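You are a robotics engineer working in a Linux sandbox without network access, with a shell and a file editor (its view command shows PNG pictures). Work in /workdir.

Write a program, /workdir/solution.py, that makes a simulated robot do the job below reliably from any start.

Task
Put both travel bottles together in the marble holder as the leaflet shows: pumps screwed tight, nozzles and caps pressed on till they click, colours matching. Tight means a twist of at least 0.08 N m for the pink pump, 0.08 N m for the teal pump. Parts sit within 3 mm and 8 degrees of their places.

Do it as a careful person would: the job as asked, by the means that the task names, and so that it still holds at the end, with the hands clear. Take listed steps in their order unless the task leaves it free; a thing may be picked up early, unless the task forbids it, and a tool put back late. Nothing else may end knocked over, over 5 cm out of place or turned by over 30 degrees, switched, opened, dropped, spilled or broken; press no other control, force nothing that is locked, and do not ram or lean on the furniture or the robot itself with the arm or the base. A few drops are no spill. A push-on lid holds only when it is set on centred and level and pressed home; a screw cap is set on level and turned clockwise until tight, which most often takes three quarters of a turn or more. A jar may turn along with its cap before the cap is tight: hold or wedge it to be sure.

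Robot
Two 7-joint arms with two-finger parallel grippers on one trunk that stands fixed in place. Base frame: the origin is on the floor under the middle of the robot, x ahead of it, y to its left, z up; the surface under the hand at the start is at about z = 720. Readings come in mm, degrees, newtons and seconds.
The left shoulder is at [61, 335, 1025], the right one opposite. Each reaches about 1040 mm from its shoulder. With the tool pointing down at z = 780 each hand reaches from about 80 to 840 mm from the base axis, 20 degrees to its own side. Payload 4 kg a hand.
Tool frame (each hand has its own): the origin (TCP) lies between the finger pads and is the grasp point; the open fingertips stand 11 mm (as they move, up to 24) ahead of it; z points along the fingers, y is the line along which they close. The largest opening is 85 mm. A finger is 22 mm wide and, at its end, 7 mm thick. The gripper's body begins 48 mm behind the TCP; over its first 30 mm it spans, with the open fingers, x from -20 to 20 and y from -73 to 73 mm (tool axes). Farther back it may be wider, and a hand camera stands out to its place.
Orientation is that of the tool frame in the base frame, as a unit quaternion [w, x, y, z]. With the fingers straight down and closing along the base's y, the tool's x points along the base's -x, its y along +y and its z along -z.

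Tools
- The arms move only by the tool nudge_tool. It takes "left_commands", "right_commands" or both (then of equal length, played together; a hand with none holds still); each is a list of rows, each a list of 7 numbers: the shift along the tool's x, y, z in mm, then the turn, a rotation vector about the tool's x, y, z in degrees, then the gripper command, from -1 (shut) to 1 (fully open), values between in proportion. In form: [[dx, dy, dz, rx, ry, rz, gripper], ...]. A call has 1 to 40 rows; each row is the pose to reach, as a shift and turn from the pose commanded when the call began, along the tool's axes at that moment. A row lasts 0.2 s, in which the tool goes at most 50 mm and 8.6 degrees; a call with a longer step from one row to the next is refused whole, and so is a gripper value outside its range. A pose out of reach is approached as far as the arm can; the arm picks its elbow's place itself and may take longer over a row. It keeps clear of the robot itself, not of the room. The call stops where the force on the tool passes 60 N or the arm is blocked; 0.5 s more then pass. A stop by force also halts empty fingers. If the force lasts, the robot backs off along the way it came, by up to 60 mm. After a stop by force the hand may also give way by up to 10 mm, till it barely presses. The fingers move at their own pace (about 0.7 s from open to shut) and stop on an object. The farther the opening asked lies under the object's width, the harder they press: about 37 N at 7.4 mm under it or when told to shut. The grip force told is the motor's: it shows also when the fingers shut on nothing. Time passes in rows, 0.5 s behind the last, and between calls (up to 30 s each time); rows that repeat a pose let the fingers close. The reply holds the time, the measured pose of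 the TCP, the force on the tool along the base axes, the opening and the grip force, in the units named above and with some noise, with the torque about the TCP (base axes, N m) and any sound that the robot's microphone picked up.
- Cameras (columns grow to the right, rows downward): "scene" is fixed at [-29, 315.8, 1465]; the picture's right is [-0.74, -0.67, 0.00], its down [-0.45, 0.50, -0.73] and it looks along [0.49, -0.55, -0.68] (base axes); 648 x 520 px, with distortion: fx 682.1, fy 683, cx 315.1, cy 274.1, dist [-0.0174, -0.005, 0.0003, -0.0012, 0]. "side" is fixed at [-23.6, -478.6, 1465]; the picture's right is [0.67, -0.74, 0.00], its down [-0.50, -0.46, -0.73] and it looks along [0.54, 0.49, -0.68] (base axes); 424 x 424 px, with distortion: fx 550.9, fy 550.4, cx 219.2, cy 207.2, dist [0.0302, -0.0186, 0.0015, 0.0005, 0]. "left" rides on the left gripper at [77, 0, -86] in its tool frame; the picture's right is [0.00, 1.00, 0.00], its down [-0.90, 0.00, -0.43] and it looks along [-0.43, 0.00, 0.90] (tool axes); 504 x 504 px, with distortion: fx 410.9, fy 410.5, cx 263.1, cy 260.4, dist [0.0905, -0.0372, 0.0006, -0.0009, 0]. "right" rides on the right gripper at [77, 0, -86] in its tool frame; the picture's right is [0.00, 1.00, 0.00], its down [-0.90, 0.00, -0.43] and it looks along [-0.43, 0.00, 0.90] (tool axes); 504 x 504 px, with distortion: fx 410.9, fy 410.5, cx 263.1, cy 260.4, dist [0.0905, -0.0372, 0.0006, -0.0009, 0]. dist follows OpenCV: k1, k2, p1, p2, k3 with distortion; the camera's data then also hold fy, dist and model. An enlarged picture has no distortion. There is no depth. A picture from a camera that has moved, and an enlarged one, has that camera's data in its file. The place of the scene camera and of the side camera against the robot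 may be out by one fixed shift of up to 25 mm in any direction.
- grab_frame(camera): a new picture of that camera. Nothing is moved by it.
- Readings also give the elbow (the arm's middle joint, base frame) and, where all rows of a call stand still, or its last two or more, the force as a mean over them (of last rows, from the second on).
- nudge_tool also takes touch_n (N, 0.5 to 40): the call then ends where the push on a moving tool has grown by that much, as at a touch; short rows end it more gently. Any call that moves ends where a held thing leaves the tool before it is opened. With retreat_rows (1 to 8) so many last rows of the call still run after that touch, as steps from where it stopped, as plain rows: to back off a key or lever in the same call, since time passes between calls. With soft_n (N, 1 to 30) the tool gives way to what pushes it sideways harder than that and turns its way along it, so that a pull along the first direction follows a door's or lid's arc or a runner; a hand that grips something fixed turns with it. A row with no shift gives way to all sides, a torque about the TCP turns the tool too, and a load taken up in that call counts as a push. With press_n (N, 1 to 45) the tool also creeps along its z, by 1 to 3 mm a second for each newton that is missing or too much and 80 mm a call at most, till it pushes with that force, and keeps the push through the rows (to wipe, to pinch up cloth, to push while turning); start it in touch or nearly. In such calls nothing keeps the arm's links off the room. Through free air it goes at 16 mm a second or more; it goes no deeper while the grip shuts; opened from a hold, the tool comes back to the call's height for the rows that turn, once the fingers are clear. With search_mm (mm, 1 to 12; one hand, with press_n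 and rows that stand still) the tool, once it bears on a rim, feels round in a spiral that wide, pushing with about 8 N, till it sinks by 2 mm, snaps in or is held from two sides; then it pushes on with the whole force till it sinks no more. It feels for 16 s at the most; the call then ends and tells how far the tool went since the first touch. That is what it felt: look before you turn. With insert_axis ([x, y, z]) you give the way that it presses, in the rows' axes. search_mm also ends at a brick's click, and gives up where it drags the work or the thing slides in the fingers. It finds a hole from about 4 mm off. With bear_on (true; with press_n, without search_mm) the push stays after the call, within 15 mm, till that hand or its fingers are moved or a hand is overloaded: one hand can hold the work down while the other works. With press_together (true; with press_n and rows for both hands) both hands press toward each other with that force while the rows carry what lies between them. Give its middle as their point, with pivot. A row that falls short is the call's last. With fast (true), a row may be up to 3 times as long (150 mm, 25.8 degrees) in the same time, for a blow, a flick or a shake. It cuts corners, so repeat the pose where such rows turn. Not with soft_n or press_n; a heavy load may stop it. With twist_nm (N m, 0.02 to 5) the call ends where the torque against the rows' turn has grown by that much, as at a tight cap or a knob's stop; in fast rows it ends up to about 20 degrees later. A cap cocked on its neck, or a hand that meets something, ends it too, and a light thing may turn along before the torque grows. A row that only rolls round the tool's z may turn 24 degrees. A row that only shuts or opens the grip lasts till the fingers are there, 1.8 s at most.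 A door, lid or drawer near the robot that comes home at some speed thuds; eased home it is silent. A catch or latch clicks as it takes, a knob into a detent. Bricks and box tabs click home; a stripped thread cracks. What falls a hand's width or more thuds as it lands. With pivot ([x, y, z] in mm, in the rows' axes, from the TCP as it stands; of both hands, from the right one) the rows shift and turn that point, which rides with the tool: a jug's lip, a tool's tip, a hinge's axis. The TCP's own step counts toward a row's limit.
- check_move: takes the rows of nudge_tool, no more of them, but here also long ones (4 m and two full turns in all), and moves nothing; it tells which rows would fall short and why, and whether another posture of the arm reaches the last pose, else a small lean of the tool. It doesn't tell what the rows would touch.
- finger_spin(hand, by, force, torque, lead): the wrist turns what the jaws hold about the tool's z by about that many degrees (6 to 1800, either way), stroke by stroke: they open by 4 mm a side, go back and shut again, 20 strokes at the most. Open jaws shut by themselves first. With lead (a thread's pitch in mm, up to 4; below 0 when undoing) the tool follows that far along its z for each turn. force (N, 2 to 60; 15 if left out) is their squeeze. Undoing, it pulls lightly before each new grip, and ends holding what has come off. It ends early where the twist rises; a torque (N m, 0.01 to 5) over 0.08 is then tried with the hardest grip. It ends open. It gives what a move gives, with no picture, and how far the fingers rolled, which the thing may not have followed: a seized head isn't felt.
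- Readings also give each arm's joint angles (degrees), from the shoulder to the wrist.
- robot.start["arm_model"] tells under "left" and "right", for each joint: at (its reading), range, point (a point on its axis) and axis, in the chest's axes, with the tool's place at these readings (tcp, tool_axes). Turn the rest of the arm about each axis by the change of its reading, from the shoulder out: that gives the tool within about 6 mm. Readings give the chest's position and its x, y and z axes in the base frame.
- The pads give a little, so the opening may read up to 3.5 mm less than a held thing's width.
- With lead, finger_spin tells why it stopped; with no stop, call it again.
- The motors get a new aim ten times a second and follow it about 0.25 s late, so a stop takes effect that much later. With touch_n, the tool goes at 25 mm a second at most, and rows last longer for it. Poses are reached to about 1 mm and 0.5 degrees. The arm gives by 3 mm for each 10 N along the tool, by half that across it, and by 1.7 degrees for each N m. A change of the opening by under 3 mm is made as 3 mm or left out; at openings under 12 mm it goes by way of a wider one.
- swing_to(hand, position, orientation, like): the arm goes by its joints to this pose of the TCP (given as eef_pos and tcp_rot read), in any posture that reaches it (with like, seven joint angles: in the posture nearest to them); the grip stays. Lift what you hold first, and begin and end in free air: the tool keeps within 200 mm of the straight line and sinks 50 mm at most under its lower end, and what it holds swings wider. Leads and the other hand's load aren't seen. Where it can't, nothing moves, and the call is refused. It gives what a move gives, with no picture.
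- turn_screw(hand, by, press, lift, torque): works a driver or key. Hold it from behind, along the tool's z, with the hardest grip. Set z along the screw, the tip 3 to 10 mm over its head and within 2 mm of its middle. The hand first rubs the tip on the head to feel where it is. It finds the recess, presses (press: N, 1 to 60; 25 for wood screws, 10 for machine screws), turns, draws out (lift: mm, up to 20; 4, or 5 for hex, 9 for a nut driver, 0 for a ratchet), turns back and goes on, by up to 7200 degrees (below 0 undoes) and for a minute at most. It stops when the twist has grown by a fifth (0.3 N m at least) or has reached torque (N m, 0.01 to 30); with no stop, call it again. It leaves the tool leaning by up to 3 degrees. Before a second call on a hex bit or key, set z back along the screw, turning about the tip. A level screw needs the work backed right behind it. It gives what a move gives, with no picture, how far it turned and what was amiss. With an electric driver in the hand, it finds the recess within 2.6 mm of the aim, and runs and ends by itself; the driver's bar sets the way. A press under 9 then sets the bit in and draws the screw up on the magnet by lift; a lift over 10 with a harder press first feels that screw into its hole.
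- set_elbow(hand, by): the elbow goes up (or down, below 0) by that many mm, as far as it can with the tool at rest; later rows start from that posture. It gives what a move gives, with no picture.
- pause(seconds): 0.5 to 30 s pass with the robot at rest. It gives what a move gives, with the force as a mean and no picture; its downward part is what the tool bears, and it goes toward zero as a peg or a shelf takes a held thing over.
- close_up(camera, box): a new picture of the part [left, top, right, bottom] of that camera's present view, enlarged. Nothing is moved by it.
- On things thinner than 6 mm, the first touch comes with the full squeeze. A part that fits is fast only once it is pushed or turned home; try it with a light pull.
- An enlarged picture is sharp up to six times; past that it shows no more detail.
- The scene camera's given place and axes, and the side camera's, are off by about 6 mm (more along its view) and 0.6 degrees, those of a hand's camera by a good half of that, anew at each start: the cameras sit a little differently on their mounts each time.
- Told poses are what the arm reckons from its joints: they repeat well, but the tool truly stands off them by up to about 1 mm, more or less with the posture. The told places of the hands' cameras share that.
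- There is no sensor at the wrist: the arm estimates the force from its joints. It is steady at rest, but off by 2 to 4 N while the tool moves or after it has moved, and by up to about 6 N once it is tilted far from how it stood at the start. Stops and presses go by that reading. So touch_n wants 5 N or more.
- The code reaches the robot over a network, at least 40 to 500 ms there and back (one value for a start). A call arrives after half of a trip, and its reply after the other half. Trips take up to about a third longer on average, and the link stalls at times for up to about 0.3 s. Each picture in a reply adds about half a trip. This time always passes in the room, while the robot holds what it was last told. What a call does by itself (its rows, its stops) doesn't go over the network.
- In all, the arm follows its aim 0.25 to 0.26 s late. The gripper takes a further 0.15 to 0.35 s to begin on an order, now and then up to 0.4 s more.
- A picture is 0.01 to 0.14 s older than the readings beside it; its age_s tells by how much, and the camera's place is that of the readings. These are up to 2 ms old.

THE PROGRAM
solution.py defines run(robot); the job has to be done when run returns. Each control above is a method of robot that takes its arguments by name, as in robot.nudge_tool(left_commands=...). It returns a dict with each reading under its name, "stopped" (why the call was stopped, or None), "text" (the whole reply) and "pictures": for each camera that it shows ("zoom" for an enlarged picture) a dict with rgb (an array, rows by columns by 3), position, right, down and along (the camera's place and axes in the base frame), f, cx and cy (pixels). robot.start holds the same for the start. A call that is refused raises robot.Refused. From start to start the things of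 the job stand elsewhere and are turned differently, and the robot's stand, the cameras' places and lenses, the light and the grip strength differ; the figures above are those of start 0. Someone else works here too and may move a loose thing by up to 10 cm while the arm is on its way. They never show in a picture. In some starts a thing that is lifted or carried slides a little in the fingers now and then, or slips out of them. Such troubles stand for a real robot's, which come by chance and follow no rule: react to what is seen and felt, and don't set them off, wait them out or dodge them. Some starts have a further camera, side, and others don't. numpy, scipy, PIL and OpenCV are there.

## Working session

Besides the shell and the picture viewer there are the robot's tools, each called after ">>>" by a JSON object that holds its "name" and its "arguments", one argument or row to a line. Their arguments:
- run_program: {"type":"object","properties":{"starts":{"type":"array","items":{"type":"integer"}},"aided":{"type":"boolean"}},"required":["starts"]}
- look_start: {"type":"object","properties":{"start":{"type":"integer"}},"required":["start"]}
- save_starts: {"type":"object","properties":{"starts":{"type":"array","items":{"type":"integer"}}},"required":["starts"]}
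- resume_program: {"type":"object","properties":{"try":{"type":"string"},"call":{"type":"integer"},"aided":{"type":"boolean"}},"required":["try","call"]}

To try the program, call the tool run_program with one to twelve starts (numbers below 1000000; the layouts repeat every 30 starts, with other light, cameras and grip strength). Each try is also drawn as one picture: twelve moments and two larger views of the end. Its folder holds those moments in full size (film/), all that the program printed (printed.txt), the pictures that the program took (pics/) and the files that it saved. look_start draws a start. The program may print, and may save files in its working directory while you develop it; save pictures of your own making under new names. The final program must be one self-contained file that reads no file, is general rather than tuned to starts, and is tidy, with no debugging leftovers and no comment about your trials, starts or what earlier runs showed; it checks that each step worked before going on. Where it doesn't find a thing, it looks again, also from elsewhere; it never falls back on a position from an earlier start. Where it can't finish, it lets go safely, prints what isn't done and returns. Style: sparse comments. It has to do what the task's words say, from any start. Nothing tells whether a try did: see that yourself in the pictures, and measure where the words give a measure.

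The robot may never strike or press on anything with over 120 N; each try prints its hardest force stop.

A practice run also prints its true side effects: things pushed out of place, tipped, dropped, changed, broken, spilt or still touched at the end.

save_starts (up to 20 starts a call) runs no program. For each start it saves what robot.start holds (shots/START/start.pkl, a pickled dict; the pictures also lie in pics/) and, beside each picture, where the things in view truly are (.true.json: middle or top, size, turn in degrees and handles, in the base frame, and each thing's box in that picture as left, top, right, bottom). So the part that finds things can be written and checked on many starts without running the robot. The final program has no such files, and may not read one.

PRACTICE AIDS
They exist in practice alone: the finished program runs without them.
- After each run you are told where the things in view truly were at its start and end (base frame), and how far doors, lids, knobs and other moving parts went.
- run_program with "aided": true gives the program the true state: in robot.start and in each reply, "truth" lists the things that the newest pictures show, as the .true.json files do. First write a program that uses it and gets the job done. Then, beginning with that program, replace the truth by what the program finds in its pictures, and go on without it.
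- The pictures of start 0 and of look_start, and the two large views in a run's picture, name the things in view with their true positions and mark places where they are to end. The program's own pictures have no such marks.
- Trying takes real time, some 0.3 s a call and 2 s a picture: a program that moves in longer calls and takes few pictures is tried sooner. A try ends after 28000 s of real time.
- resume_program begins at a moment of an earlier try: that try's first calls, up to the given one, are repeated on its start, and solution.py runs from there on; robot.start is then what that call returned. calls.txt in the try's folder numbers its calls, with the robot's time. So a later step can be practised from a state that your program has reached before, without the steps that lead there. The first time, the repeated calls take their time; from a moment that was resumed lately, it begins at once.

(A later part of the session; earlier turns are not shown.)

View /workdir/dev/m0.png

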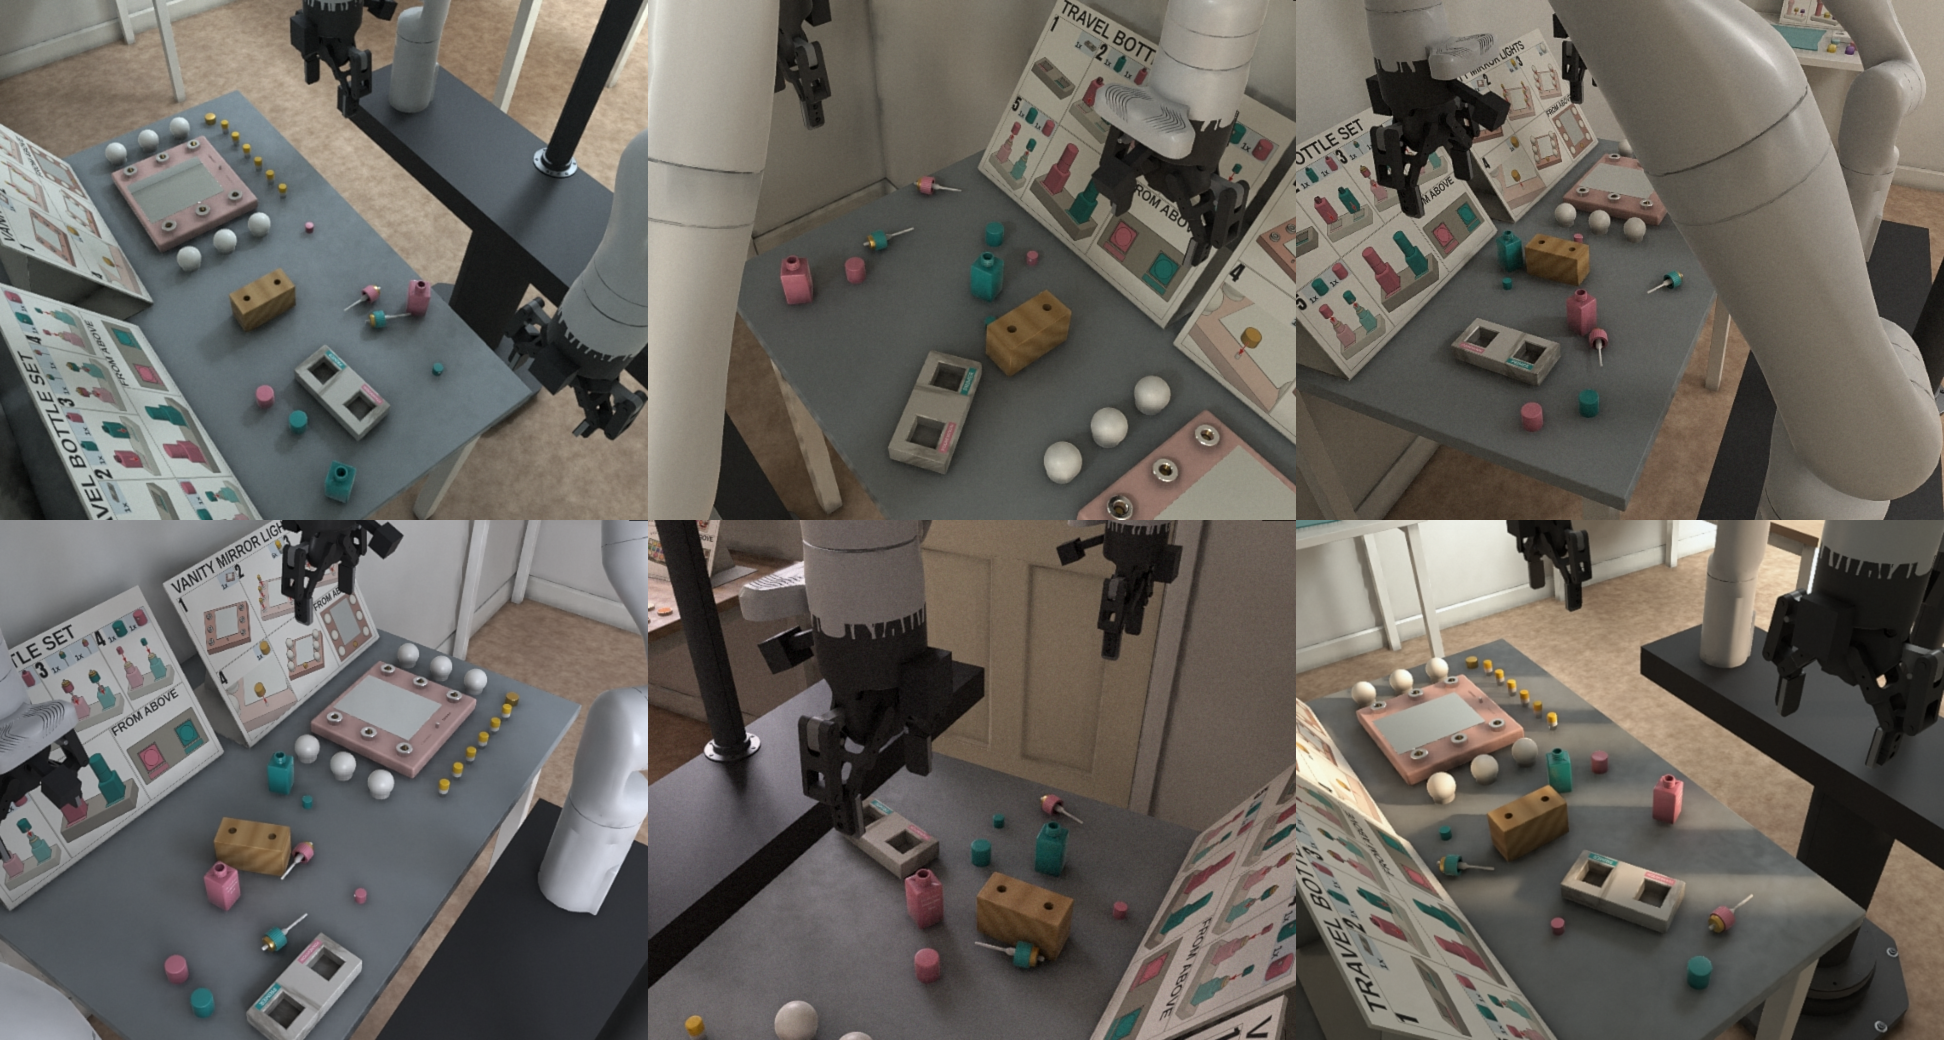

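```bash
cd /workdir; cat > dev/base.py <<'E'
import numpy as np, cv2, pickle
from scipy.spatial.transform import Rotation as Rot
from PIL import Image
def Rq(q): return Rot.from_quat([q[1],q[2],q[3],q[0]]).as_matrix()
def qR(R):
    x,y,z,w=Rot.from_matrix(R).as_quat(); return [float(w),float(x),float(y),float(z)]
R0=np.diag([-1.,1,-1])
def Rz(a): return Rot.from_euler('z',a,degrees=True).as_matrix()
def Ry(a): return Rot.from_euler('y',a,degrees=True).as_matrix()
def Rx(a): return Rot.from_euler('x',a,degrees=True).as_matrix()
class B:
    def __init__(s,robot):
        s.r=robot; s.last=dict(robot.start); s.g={'left':1.,'right':1.}; s.n=0
    def pose(s,h): return np.array(s.last[h+'_eef_pos'],float),Rq(s.last[h+'_tcp_rot'])
    def call(s,name,**k):
        r=getattr(s.r,name)(**k); s.last.update(r); return r
    def show(s,tag,h,r):
        print(tag,'t',r.get('t'),'pos',r.get(h+'_eef_pos'),'F',r.get(h+'_force'),'M',r.get(h+'_moment'),'w',r.get(h+'_grip_width'),'gf',r.get(h+'_gripper_force'),'J',r.get(h+'_joint angles'),'stop',r.get('stopped'),list(r.get('pictures',{})))
    def move(s,h,p,R=None,g=None,step=40,rstep=8,hold=0,**k):
        p0,Ra=s.pose(h)
        if R is None: R=Ra
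        if g is not None: s.g[h]=g
        d=Ra.T@(np.array(p)-p0); rv=Rot.from_matrix(Ra.T@R).as_rotvec(degrees=True)
        n=int(max(1,np.ceil(np.linalg.norm(d)/step),np.ceil(np.linalg.norm(rv)/rstep)))
        rows=[[*(d*i/n),*(rv*i/n),s.g[h]] for i in range(1,n+1)]
        rows+=[rows[-1]]*hold
        rows=[[float(x) for x in r] for r in rows]
        r=s.call('nudge_tool',**{h+'_commands':rows},**k)
        s.show('move',h,r); return r
    def save(s,name,pic):
        Image.fromarray(pic['rgb']).save(name+'.png')
        pickle.dump(pic,open(name+'.pkl','wb'))
E
cat dev/base.py > solution.py; cat >> solution.py <<'E'
def run(robot):
    b=B(robot)
    r=b.move('right',[440,-400,1100],R0)
    print(r['text']); print(r.keys())
    r=b.move('left',[520,-30,980],Ry(-25)@R0)
    r=robot.grab_frame(camera='left'); b.save('leaf',r['pictures']['left']); print(r['text'])
    for i,box in enumerate([[0,0,252,252],[252,0,504,252],[0,200,252,452],[252,200,504,452]]):
        r=robot.close_up(camera='left',box=box); b.save(f'z{i}',r['pictures']['zoom'])
    print(r['text'],{k:v for k,v in r['pictures']['zoom'].items() if k!='rgb'},r['pictures']['zoom']['rgb'].shape)
    r=robot.close_up(camera='left',box=[200,100,284,184]); b.save(f'z6x',r['pictures']['zoom'])
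    print(r['text'],{k:v for k,v in r['pictures']['zoom'].items() if k!='rgb'},r['pictures']['zoom']['rgb'].shape)
    r=b.move('left',[590,23,880],R0)
    r=robot.grab_frame(camera='left'); b.save('holder',r['pictures']['left'])
    r=robot.close_up(camera='left',box=[130,60,390,320]); b.save(f'holderz',r['pictures']['zoom'])
    r=b.move('left',[461,9,880],R0)
    r=robot.grab_frame(camera='left'); b.save('bottle',r['pictures']['left'])
    r=robot.close_up(camera='left',box=[180,160,340,320]); b.save(f'bottlez',r['pictures']['zoom'])
    r=b.move('left',[449,200,1050],R0)
    r=b.move('right',[560,-214,880],R0)
    r=robot.grab_frame(camera='right'); b.save('pump',r['pictures']['right'])
    r=robot.close_up(camera='right',box=[200,40,420,260]); b.save(f'pumpz',r['pictures']['zoom'])
    print(r.get('truth'))
E
```

```text
(no output)
```

>>> {"name": "run_program", "arguments": {
  "starts": [0],
  "aided": true
}}

```text
start 0: the program ran to its end; ended at 16 s after 18 calls; force stops 0; side effects: none; picture: runs/003_start0/film.png
truly, at the start (base frame, mm): marble bottle holder middle [591.0, 23.0, 734.0], turned 60.0 degrees; pink travel bottle middle [349.0, -102.0, 755.0], turned -146.0 degrees; teal travel bottle middle [461.0, 9.0, 755.0], turned 121.0 degrees; pink pump middle [502.0, -214.0, 734.0], turned -45.0 degrees; pink nozzle middle [315.0, -163.0, 727.0], turned -123.0 degrees; pink bottle cap middle [492.0, 148.0, 733.0], turned -13.0 degrees; teal pump middle [537.0, -157.0, 734.0], turned -19.0 degrees; teal nozzle middle [384.0, -34.0, 727.0], turned -107.0 degrees; teal bottle cap middle [383.0, -200.0, 733.0], turned -80.0 degrees; opal globe middle [433.0, -347.0, 741.0], turned 180.0 degrees; opal globe middle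 [506.0, -347.0, 741.0], turned 180.0 degrees; led module middle [348.0, -400.0, 735.0], turned 180.0 degrees; opal globe middle [579.0, -347.0, 741.0], turned 180.0 degrees; pump rest middle [473.0, -152.0, 749.0], turned -110.0 degrees; led module middle [348.0, -447.0, 735.0], turned 180.0 degrees; led module middle [348.0, -494.0, 735.0], turned 180.0 degrees
truly, at the end (base frame, mm): marble bottle holder middle [591.0, 23.0, 734.0], turned 60.0 degrees; pink travel bottle middle [349.0, -102.0, 755.0], turned -146.0 degrees; teal travel bottle middle [461.0, 9.0, 755.0], turned 121.0 degrees; pink pump middle [502.0, -214.0, 734.0], turned -45.0 degrees; pink nozzle middle [315.0, -163.0, 727.0], turned -123.0 degrees; pink bottle cap middle [492.0, 148.0, 733.0], turned -13.0 degrees; teal pump middle [537.0, -157.0, 734.0], turned -19.0 degrees; teal nozzle middle [384.0, -34.0, 727.0], turned -107.0 degrees; teal bottle cap middle [383.0, -200.0, 733.0], turned -80.0 degrees; pump rest middle [473.0, -152.0, 749.0], turned -110.0 degrees; opal globe middle [579.0, -347.0, 741.0], turned 180.0 degrees; opal globe middle [506.0, -347.0, 741.0], turned 180.0 degrees; opal globe middle [433.0, -347.0, 741.0], turned 180.0 degrees; leaflet middle [776.0, -62.0, 853.0], turned -89.0 degrees; led module middle [348.0, -400.0, 735.0], turned 180.0 degrees; vanity mirror middle [508.0, -515.0, 738.0], turned -90.0 degrees
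16.9, -29.4, 88.1, 8.3, 77.5, 152.9] stop None []
move t 15.4 pos [559.0, -214.8, 880.8] F [-0.1, -0.7, 1.7] M [0.09, 0.04, 0.0] w 85.3 gf 0.1 J [-21.1, 56.3, -69.6, 85.7, 53.7, 75.5, 126.3] stop None []
[{'name': 'marble bottle holder', 'centre': [591.0, 23.0, 734.0], 'size': [144.0, 68.0, 28.0], 'yaw': 60.0, 'tilt': 0, 'foot_top_z': [720.0, 747.0]}, {'name': 'pink travel bottle', 'centre': [349.0, -102.0, 755.0], 'size': [34.0, 34.0, 70.0], 'yaw': -146.0, 'tilt': 0, 'foot_top_z': [720.0, 790.0]}, {'name': 'teal travel bottle', 'centre': [461.0, 9.0, 755.0], 'size': [34.0, 34.0, 70.0], 'yaw': 121.0, 'tilt': 0, 'foot_top_z': [720.0, 790.0]}, {'name': 'pink pump', 'centre': [502.0, -214.0, 734.0], 'size': [27.0, 27.0, 79.0], 'yaw': -45.0, 'tilt': 90, 'foot_top_z': [720.0, 747.0]}, {'name': 'pink nozzle', 'centre': [315.0, -163.0, 727.0], 'size': [16.0, 16.0, 15.0], 'yaw': -123.0, 'tilt': 0, 'foot_top_z': [720.0, 735.0]}, {'name': 'pink bottle cap', 'centre': [492.0, 148.0, 733.0], 'size': [27.0, 27.0, 27.0], 'yaw': -13.0, 'tilt': 0, 'foot_top_z': [720.0, 747.0]}, {'name': 'teal pump', 'centre': [537.0, -157.0, 734.0], 'size': [27.0, 27.0, 79.0], 'yaw': -19.0, 'tilt': 90, 'foot_top_z': [720.0, 747.0]}, {'name': 'teal nozzle', 'centre': [384.0, -34.0, 727.0], 'size': [16.0, 16.0, 15.0], 'yaw': -107.0, 'tilt': 0, 'foot_top_z': [720.0, 735.0]}, {'name': 'teal bottle cap', 'centre': [383.0, -200.0, 733.0], 'size': [27.0, 27.0, 27.0], 'yaw': -80.0, 'tilt': 0, 'foot_top_z': [720.0, 747.0]}, {'name': 'pump rest', 'centre': [473.0, -152.0, 749.0], 'size': [48.0, 100.0, 58.0], 'yaw': -110.0, 'tilt': 0, 'foot_top_z': [720.0, 778.0]}, {'name': 'opal globe', 'centre': [579.0, -347.0, 741.0], 'size': [42.0, 42.0, 43.0], 'yaw': 180.0, 'tilt': 0, 'foot_top_z': [720.0, 763.0]}, {'name': 'opal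 globe', 'centre': [506.0, -347.0, 741.0], 'size': [42.0, 42.0, 43.0], 'yaw': 180.0, 'tilt': 0, 'foot_top_z': [720.0, 763.0]}, {'name': 'opal globe', 'centre': [433.0, -347.0, 741.0], 'size': [42.0, 42.0, 43.0], 'yaw': 180.0, 'tilt': 0, 'foot_top_z': [720.0, 763.0]}, {'name': 'leaflet', 'centre': [776.0, -62.0, 853.0], 'size': [420.0, 193.0, 265.0], 'yaw': -89.0, 'tilt': 0, 'foot_top_z': [720.0, 985.0]}, {'name': 'led module', 'centre': [348.0, -400.0, 735.0], 'size': [16.0, 16.0, 30.0], 'yaw': 180.0, 'tilt': 0, 'foot_top_z': [720.0, 750.0]}, {'name': 'vanity mirror', 'centre': [508.0, -515.0, 738.0], 'size': [230.0, 210.0, 36.0], 'yaw': -90.0, 'tilt': 0, 'foot_top_z': [720.0, 756.0]}]
```

```bash
cd /workdir; ls runs/003_start0 runs/003_start0/pics; cut -c1-400 runs/003_start0/printed.txt | head -70; cat runs/003_start0/calls.txt | cut -c1-200
```

```text
runs/003_start0:
bottle.pkl
bottle.png
bottlez.pkl
bottlez.png
calls.txt
film
film.png
holder.pkl
holder.png
holderz.pkl
holderz.png
leaf.pkl
leaf.png
pics
printed.txt
pump.pkl
pump.png
pumpz.pkl
pumpz.png
solution.py
z0.pkl
z0.png
z1.pkl
z1.png
z2.pkl
z2.png
z3.pkl
z3.png
z6x.pkl
z6x.png

runs/003_start0/pics:
000_left.json
000_left.png
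000_right.json
000_right.png
000_scene.json
000_scene.png
000_side.json
000_side.png
003_left.json
003_left.png
004_zoom.json
004_zoom.png
005_zoom.json
005_zoom.png
006_zoom.json
006_zoom.png
007_zoom.json
007_zoom.png
008_zoom.json
008_zoom.png
011_left.json
011_left.png
012_zoom.json
012_zoom.png
014_left.json
014_left.png
015_zoom.json
015_zoom.png
019_right.json
019_right.png
020_zoom.json
020_zoom.png
move t 1.2 pos [439.9, -400.0, 1100.0] F [0.9, 0.9, -0.2] M [-0.09, 0.27, -0.03] w 85.3 gf 0.2 J [-61.2, 38.0, -95.7, 83.9, 38.1, 98.1, 150.4] stop None []
t: 1.2
left_eef_pos: [449.1, 97.2, 1050.8]
left_tcp_rot: [0.0, 0.001, 1.0, 0.0]
left_force: [0.4, -0.4, 0.2]
left_moment: [0.05, 0.09, -0.04]
left_grip_width: 85.3
left_gripper_force: 0.1
left_joint angles: [14.4, 22.1, -24.6, 80.1, 9.1, 79.7, 141.1]
left_elbow: [212.9, 296.9, 1416.1]
right_eef_pos: [439.9, -400.0, 1100.0]
right_tcp_rot: [0.002, 0.001, 1.0, 0.002]
right_force: [0.9, 0.9, -0.2]
right_moment: [-0.09, 0.27, -0.03]
right_grip_width: 85.3
right_gripper_force: 0.2
right_joint angles: [-61.2, 38.0, -95.7, 83.9, 38.1, 98.1, 150.4]
right_elbow: [171.1, -559.1, 1360.2]
right joints allow a turn about the tool's z of: [360.0, -40.0]
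chest position: [0.1, 0.0, 1025.0]
chest axes: [[1.0, 0.0, 0.0], [0.0, 1.0, 0.0], [0.0, 0.0, 1.0]]
dict_keys(['stopped', 'text', 't', 'left_eef_pos', 'left_tcp_rot', 'left_force', 'left_moment', 'left_grip_width', 'left_gripper_force', 'left_joint angles', 'left_elbow', 'right_eef_pos', 'right_tcp_rot', 'right_force', 'right_moment', 'right_grip_width', 'right_gripper_force', 'right_joint angles', 'right_elbow', "right joints allow a turn about the tool's z of", 'chest position', 'chest axes', 
move t 2.8 pos [519.6, -30.7, 979.5] F [0.4, 3.0, -0.7] M [-0.23, 0.04, -0.14] w 85.3 gf 0.1 J [36.7, 30.2, -17.0, 85.5, 34.6, 53.7, 111.8] stop None []
taken
2.03 times; it has an f, cx and cy of its own {'position': array([ 414.2,  -29.6, 1025.4]), 'right': array([ 0.0051,  1.    , -0.0032]), 'down': array([ 6.366e-01, -7.000e-04,  7.712e-01]), 'along': array([ 0.7712, -0.006 , -0.6366]), 'f': 832.7, 'cx': 25.0, 'cy': 122.2, 'age_s': 0.038} (504, 504, 3)
6.03 times; it has an f, cx and cy of its own {'position': array([ 414.2,  -29.5, 1025.4]), 'right': array([ 0.005 ,  1.    , -0.0031]), 'down': array([ 0.6366, -0.0008,  0.7712]), 'along': array([ 0.7711, -0.0059, -0.6366]), 'f': 2478.0, 'cx': 378.4, 'cy': 959.7, 'age_s': 0.039} (504, 504, 3)
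move t 6.1 pos [590.3, 24.5, 880.0] F [-1.0, 0.5, 0.0] M [0.04, -0.12, 0.04] w 85.3 gf 0.1 J [19.1, 51.5, -24.5, 61.1, 19.9, 71.0, 138.3] stop None []
move t 9.1 pos [461.8, 9.4, 880.2] F [-1.4, 0.6, -0.1] M [-0.05, -0.13, 0.02] w 85.3 gf 0.0 J [23.9, 39.4, -24.7, 86.0, 18.4, 58.6, 126.9] stop None []
move t 12.5 pos [448.1, 198.9, 1050.1] F [-1.2, 0.1, 0.0] M [0.01, 0.05, -0.02] w 85.3 gf 0.0 J [-3.3, 16.9, -29.4, 88.1, 8.3, 77.5, 152.9] stop None []
move t 15.4 pos [559.0, -214.8, 880.8] F [-0.1, -0.7, 1.7] M [0.09, 0.04, 0.0] w 85.3 gf 0.1 J [-21.1, 56.3, -69.6, 85.7, 53.7, 75.5, 126.3] stop None []
[{'name': 'marble bottle holder', 'centre': [591.0, 23.0, 734.0], 'size': [144.0, 68.0, 28.0], 'yaw': 60.0, 'tilt': 0, 'foot_top_z': [720.0, 747.0]}, {'name': 'pink travel bottle', 'centre': [349.0, -102.0, 755.0], 'size': [34.0, 34.0, 70.0], 'yaw': -146.0, 'tilt': 0, 'foot_top_z': [720.0, 790.0]}, {'name': 'teal travel bottle', 'centre': [461.0, 9.0, 755.0], 'size': [34.0, 34.0, 70.0], 'yaw': 121
1 1.2 s nudge_tool
2 2.8 s nudge_tool
3 2.9 s grab_frame
4 3.2 s close_up
5 3.5 s close_up
6 3.8 s close_up
7 4.1 s close_up
8 4.4 s close_up
9 6.1 s nudge_tool
10 6.3 s grab_frame
11 6.6 s close_up
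12 9.1 s nudge_tool
13 9.2 s grab_frame
14 9.5 s close_up
15 12.5 s nudge_tool
16 15.4 s nudge_tool
17 15.5 s grab_frame
18 15.8 s close_up
```

View /workdir/runs/003_start0/film.png

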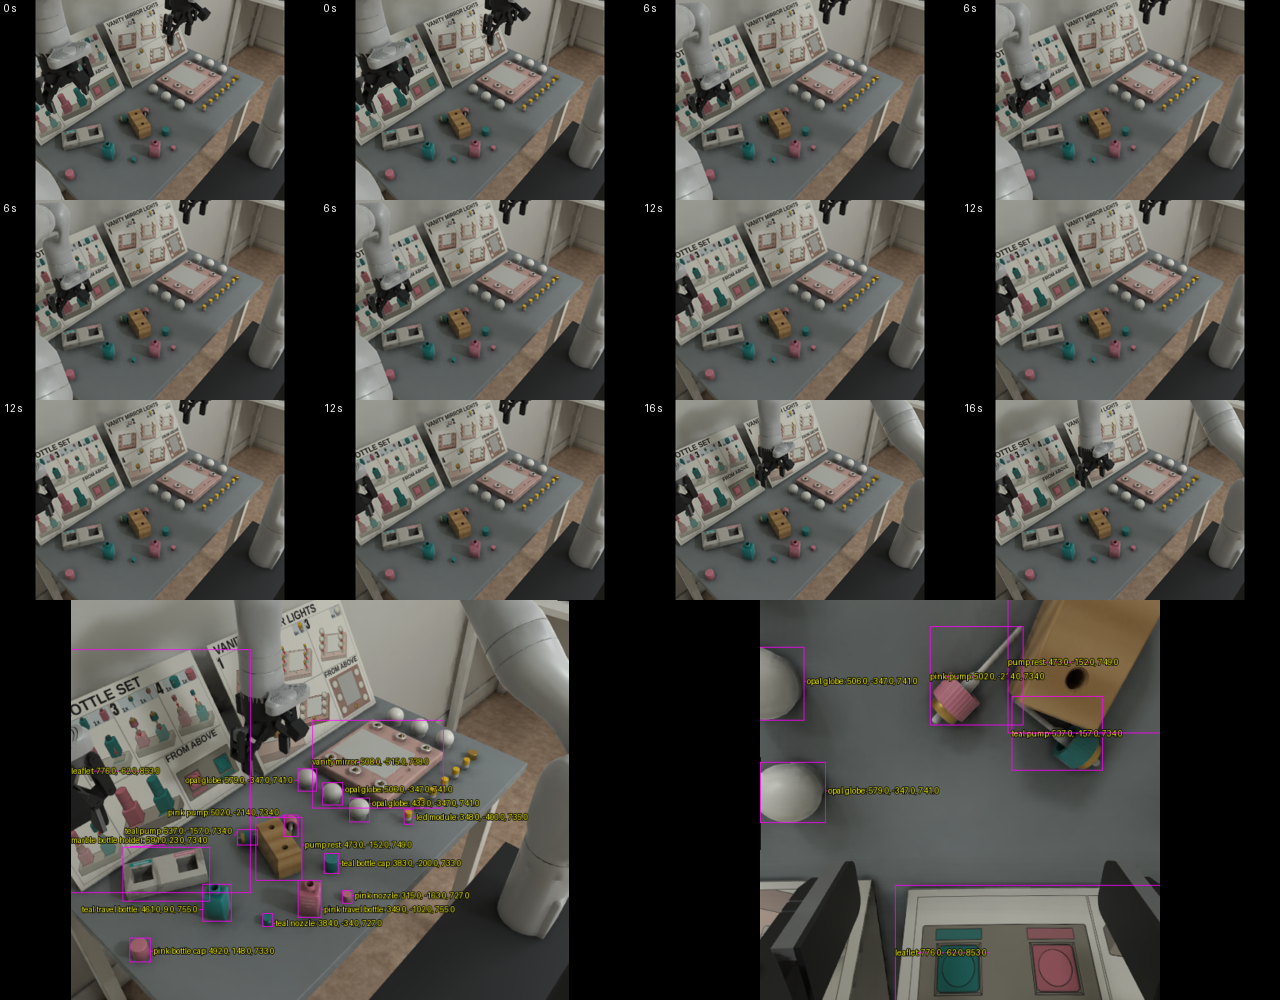

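```bash
cd /workdir; cat > dev/mont.py <<'E'
import sys
from PIL import Image,ImageDraw
out,cols,*fs=sys.argv[1:]
sz=504
if 'x' in cols: cols,sz=cols.split('x'); sz=int(sz)
cols=int(cols)
rows=(len(fs)+cols-1)//cols
W=Image.new('RGB',(sz*cols,sz*rows))
for i,f in enumerate(fs):
    im=Image.open(f).convert('RGB'); k=sz/max(im.size); im=im.resize((int(im.size[0]*k),int(im.size[1]*k)),Image.LANCZOS)
    ImageDraw.Draw(im).text((3,3),'/'.join(f.split('/')[-3:]).replace('runs/',''),fill=(255,255,0))
    W.paste(im,(sz*(i%cols),sz*(i//cols)))
W.save(out)
E
R=runs/003_start0; python3 -c "
from PIL import Image
W=Image.new('RGB',(1512,1008))
R='$R'
for n,xy in (('z3',(0,0)),('z2',(504,0)),('z1',(0,504)),('z0',(504,504)),('leaf',(1008,0)),('z6x',(1008,504))):
    W.paste(Image.open(f'{R}/{n}.png').rotate(180),xy)
W.save('dev/a.png')
"; python3 dev/mont.py dev/b.png 3 $R/holder.png $R/bottle.png $R/pump.png $R/holderz.png $R/bottlez.png $R/pumpz.png
```

```text
(no output)
```

View /workdir/dev/a.png

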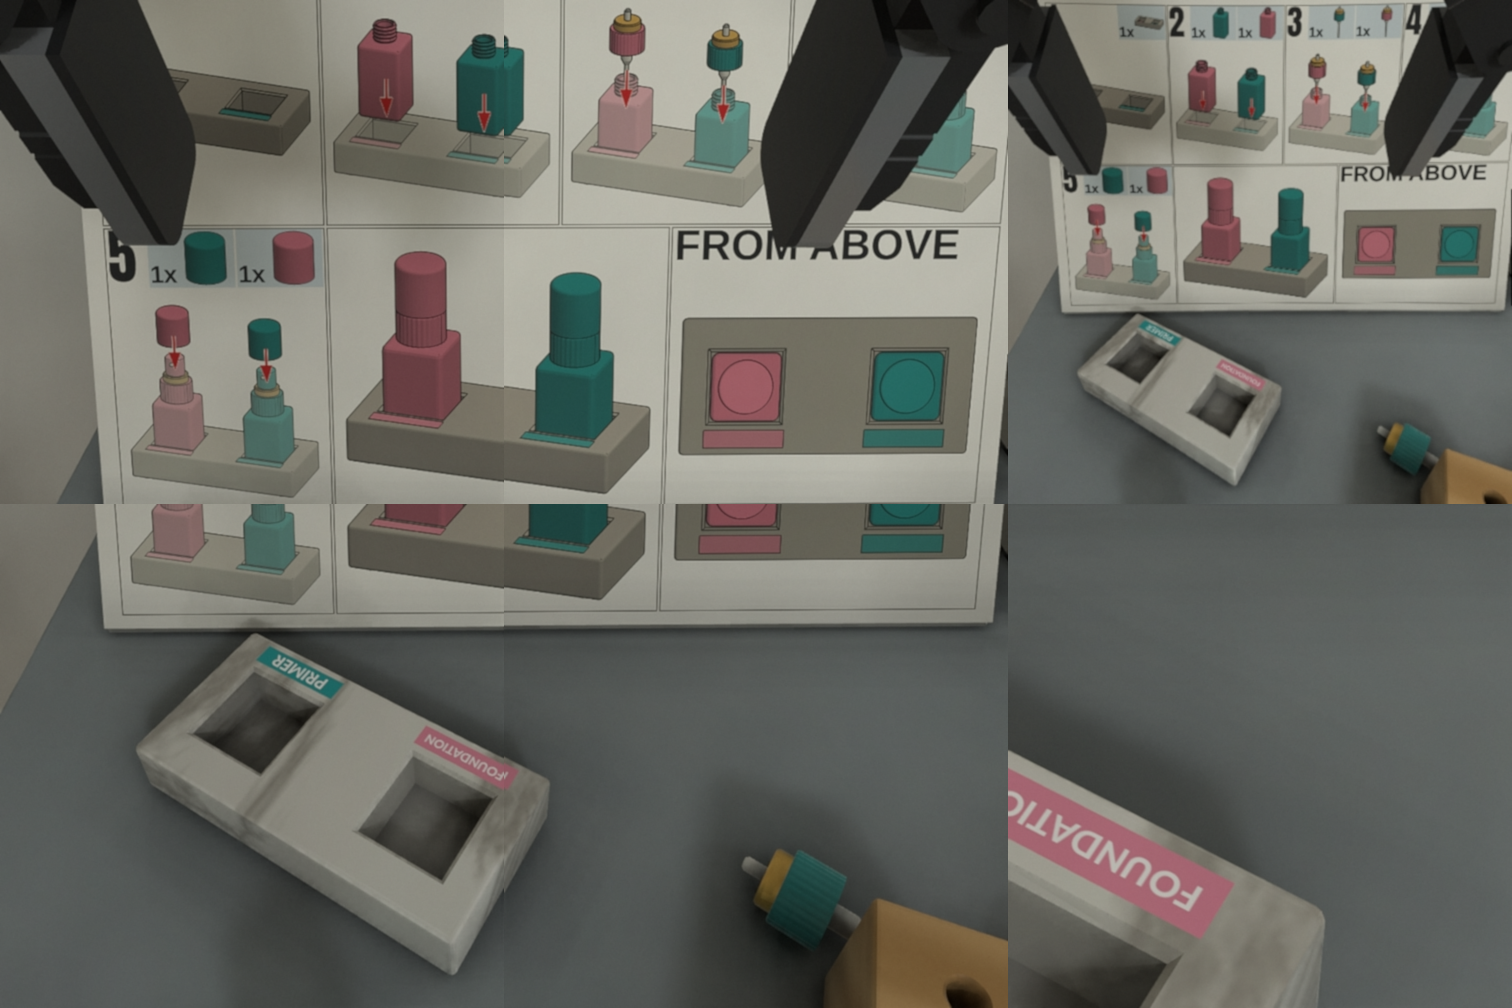

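View /workdir/dev/b.png

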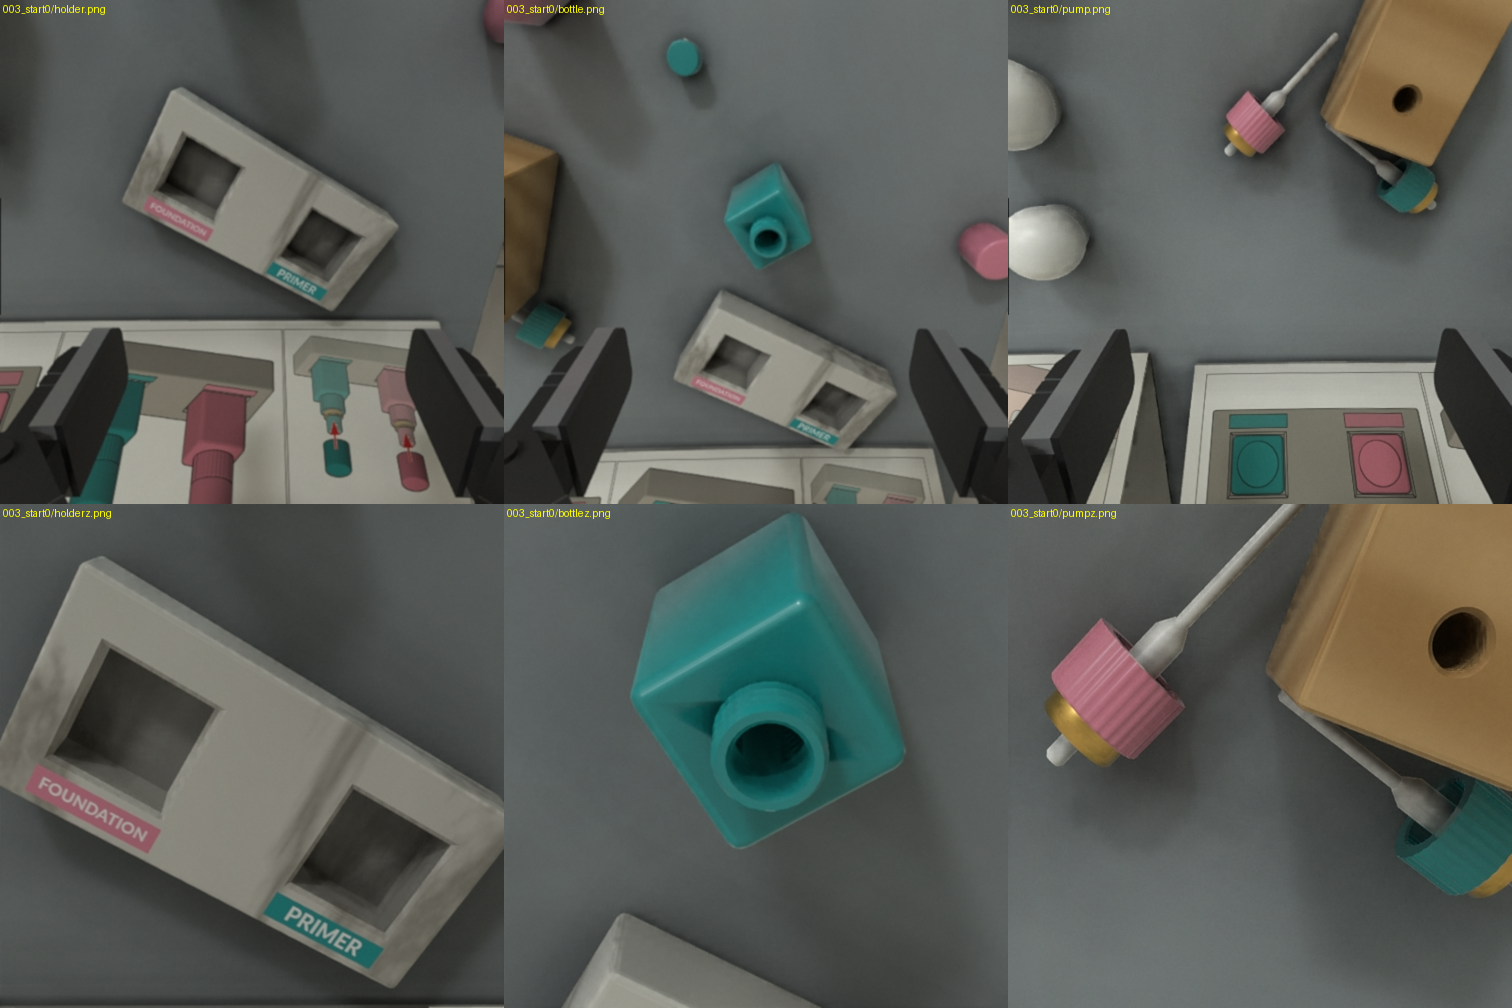

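```bash
cd /workdir; cat > dev/lay.py <<'E'
import json,glob,numpy as np,cv2
def things(s):
    T={}
    for f in glob.glob(f'/workdir/shots/{s}/pics/*.true.json'):
        for t in json.load(open(f))['things']:
            k=t['name']+(str(t['centre']) if not any(x in t['name'] for x in('pink','teal','holder','rest')) else '')
            T[k]=t
    return T
if __name__=='__main__':
  W=np.full((5*330,6*330,3),255,np.uint8)
  for s in range(30):
    im=np.full((330,330,3),235,np.uint8); k=0.42
    P=lambda x,y:(int(165-(y+40)*k),int(330-(x-170)*k))
    for t in things(s).values():
        n=t['name'];c=np.array(t['centre'][:2]);a=np.radians(t['yaw']);u=np.array([np.cos(a),np.sin(a)]);v=np.array([-u[1],u[0]])
        col=(180,105,255) if 'pink' in n else (150,150,0) if 'teal' in n else (0,120,200) if 'rest' in n else (90,90,90)
        sx,sy=t['size'][:2]
        if t['tilt']>45:
            cv2.line(im,P(*(c-v*39)),P(*(c+v*39)),col,1); cv2.circle(im,P(*(c-v*18)),5,col,-1)
        elif any(x in n for x in('cap','nozzle','globe','led')): cv2.circle(im,P(*c),int(sx*k/2+.5),col,-1 if 'nozzle' in n or 'cap' in n else 1)
        else:
            cv2.polylines(im,[np.array([P(*(c+u*i*sx/2+v*j*sy/2)) for i,j in((1,1),(1,-1),(-1,-1),(-1,1))])],True,col,2 if 'bottle' in n else 1)
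    cv2.putText(im,str(s),(3,20),0,.7,(0,0,0),2); cv2.rectangle(im,(0,0),(329,329),(0,0,0),1)
    W[s//6*330:s//6*330+330,s%6*330:s%6*330+330]=im
  cv2.imwrite('/workdir/dev/a.png',W)
E
python3 dev/lay.py; python3 -c "
import sys; sys.path.insert(0,'dev')
from lay import *
for s in range(30):
    for t in things(s).values():
        if t['name'] in('leaflet',): print(s,t['name'],t['centre'],t['size'],t['yaw'])
"
```

```text
2 leaflet [766.0, -565.0, 853.0] [420.0, 193.0, 265.0] -90.0
3 leaflet [767.0, -415.0, 853.0] [420.0, 193.0, 265.0] -90.0
3 leaflet [777.0, 48.0, 853.0] [420.0, 193.0, 265.0] -88.0
4 leaflet [759.0, -67.0, 853.0] [420.0, 193.0, 265.0] -94.0
7 leaflet [755.0, 28.0, 853.0] [420.0, 193.0, 265.0] -92.0
8 leaflet [746.0, -71.0, 853.0] [420.0, 193.0, 265.0] -85.0
9 leaflet [761.0, 45.0, 853.0] [420.0, 193.0, 265.0] -89.0
10 leaflet [750.0, -62.0, 853.0] [420.0, 193.0, 265.0] -92.0
13 leaflet [766.0, -565.0, 853.0] [420.0, 193.0, 265.0] -90.0
15 leaflet [812.0, 1.0, 853.0] [420.0, 193.0, 265.0] -89.0
18 leaflet [717.0, -22.0, 853.0] [420.0, 193.0, 265.0] -91.0
21 leaflet [741.0, -13.0, 853.0] [420.0, 193.0, 265.0] -89.0
27 leaflet [729.0, 1.0, 853.0] [420.0, 193.0, 265.0] -92.0
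27 leaflet [717.0, -465.0, 853.0] [420.0, 193.0, 265.0] -90.0
28 leaflet [712.0, -53.0, 853.0] [420.0, 193.0, 265.0] -89.0
```

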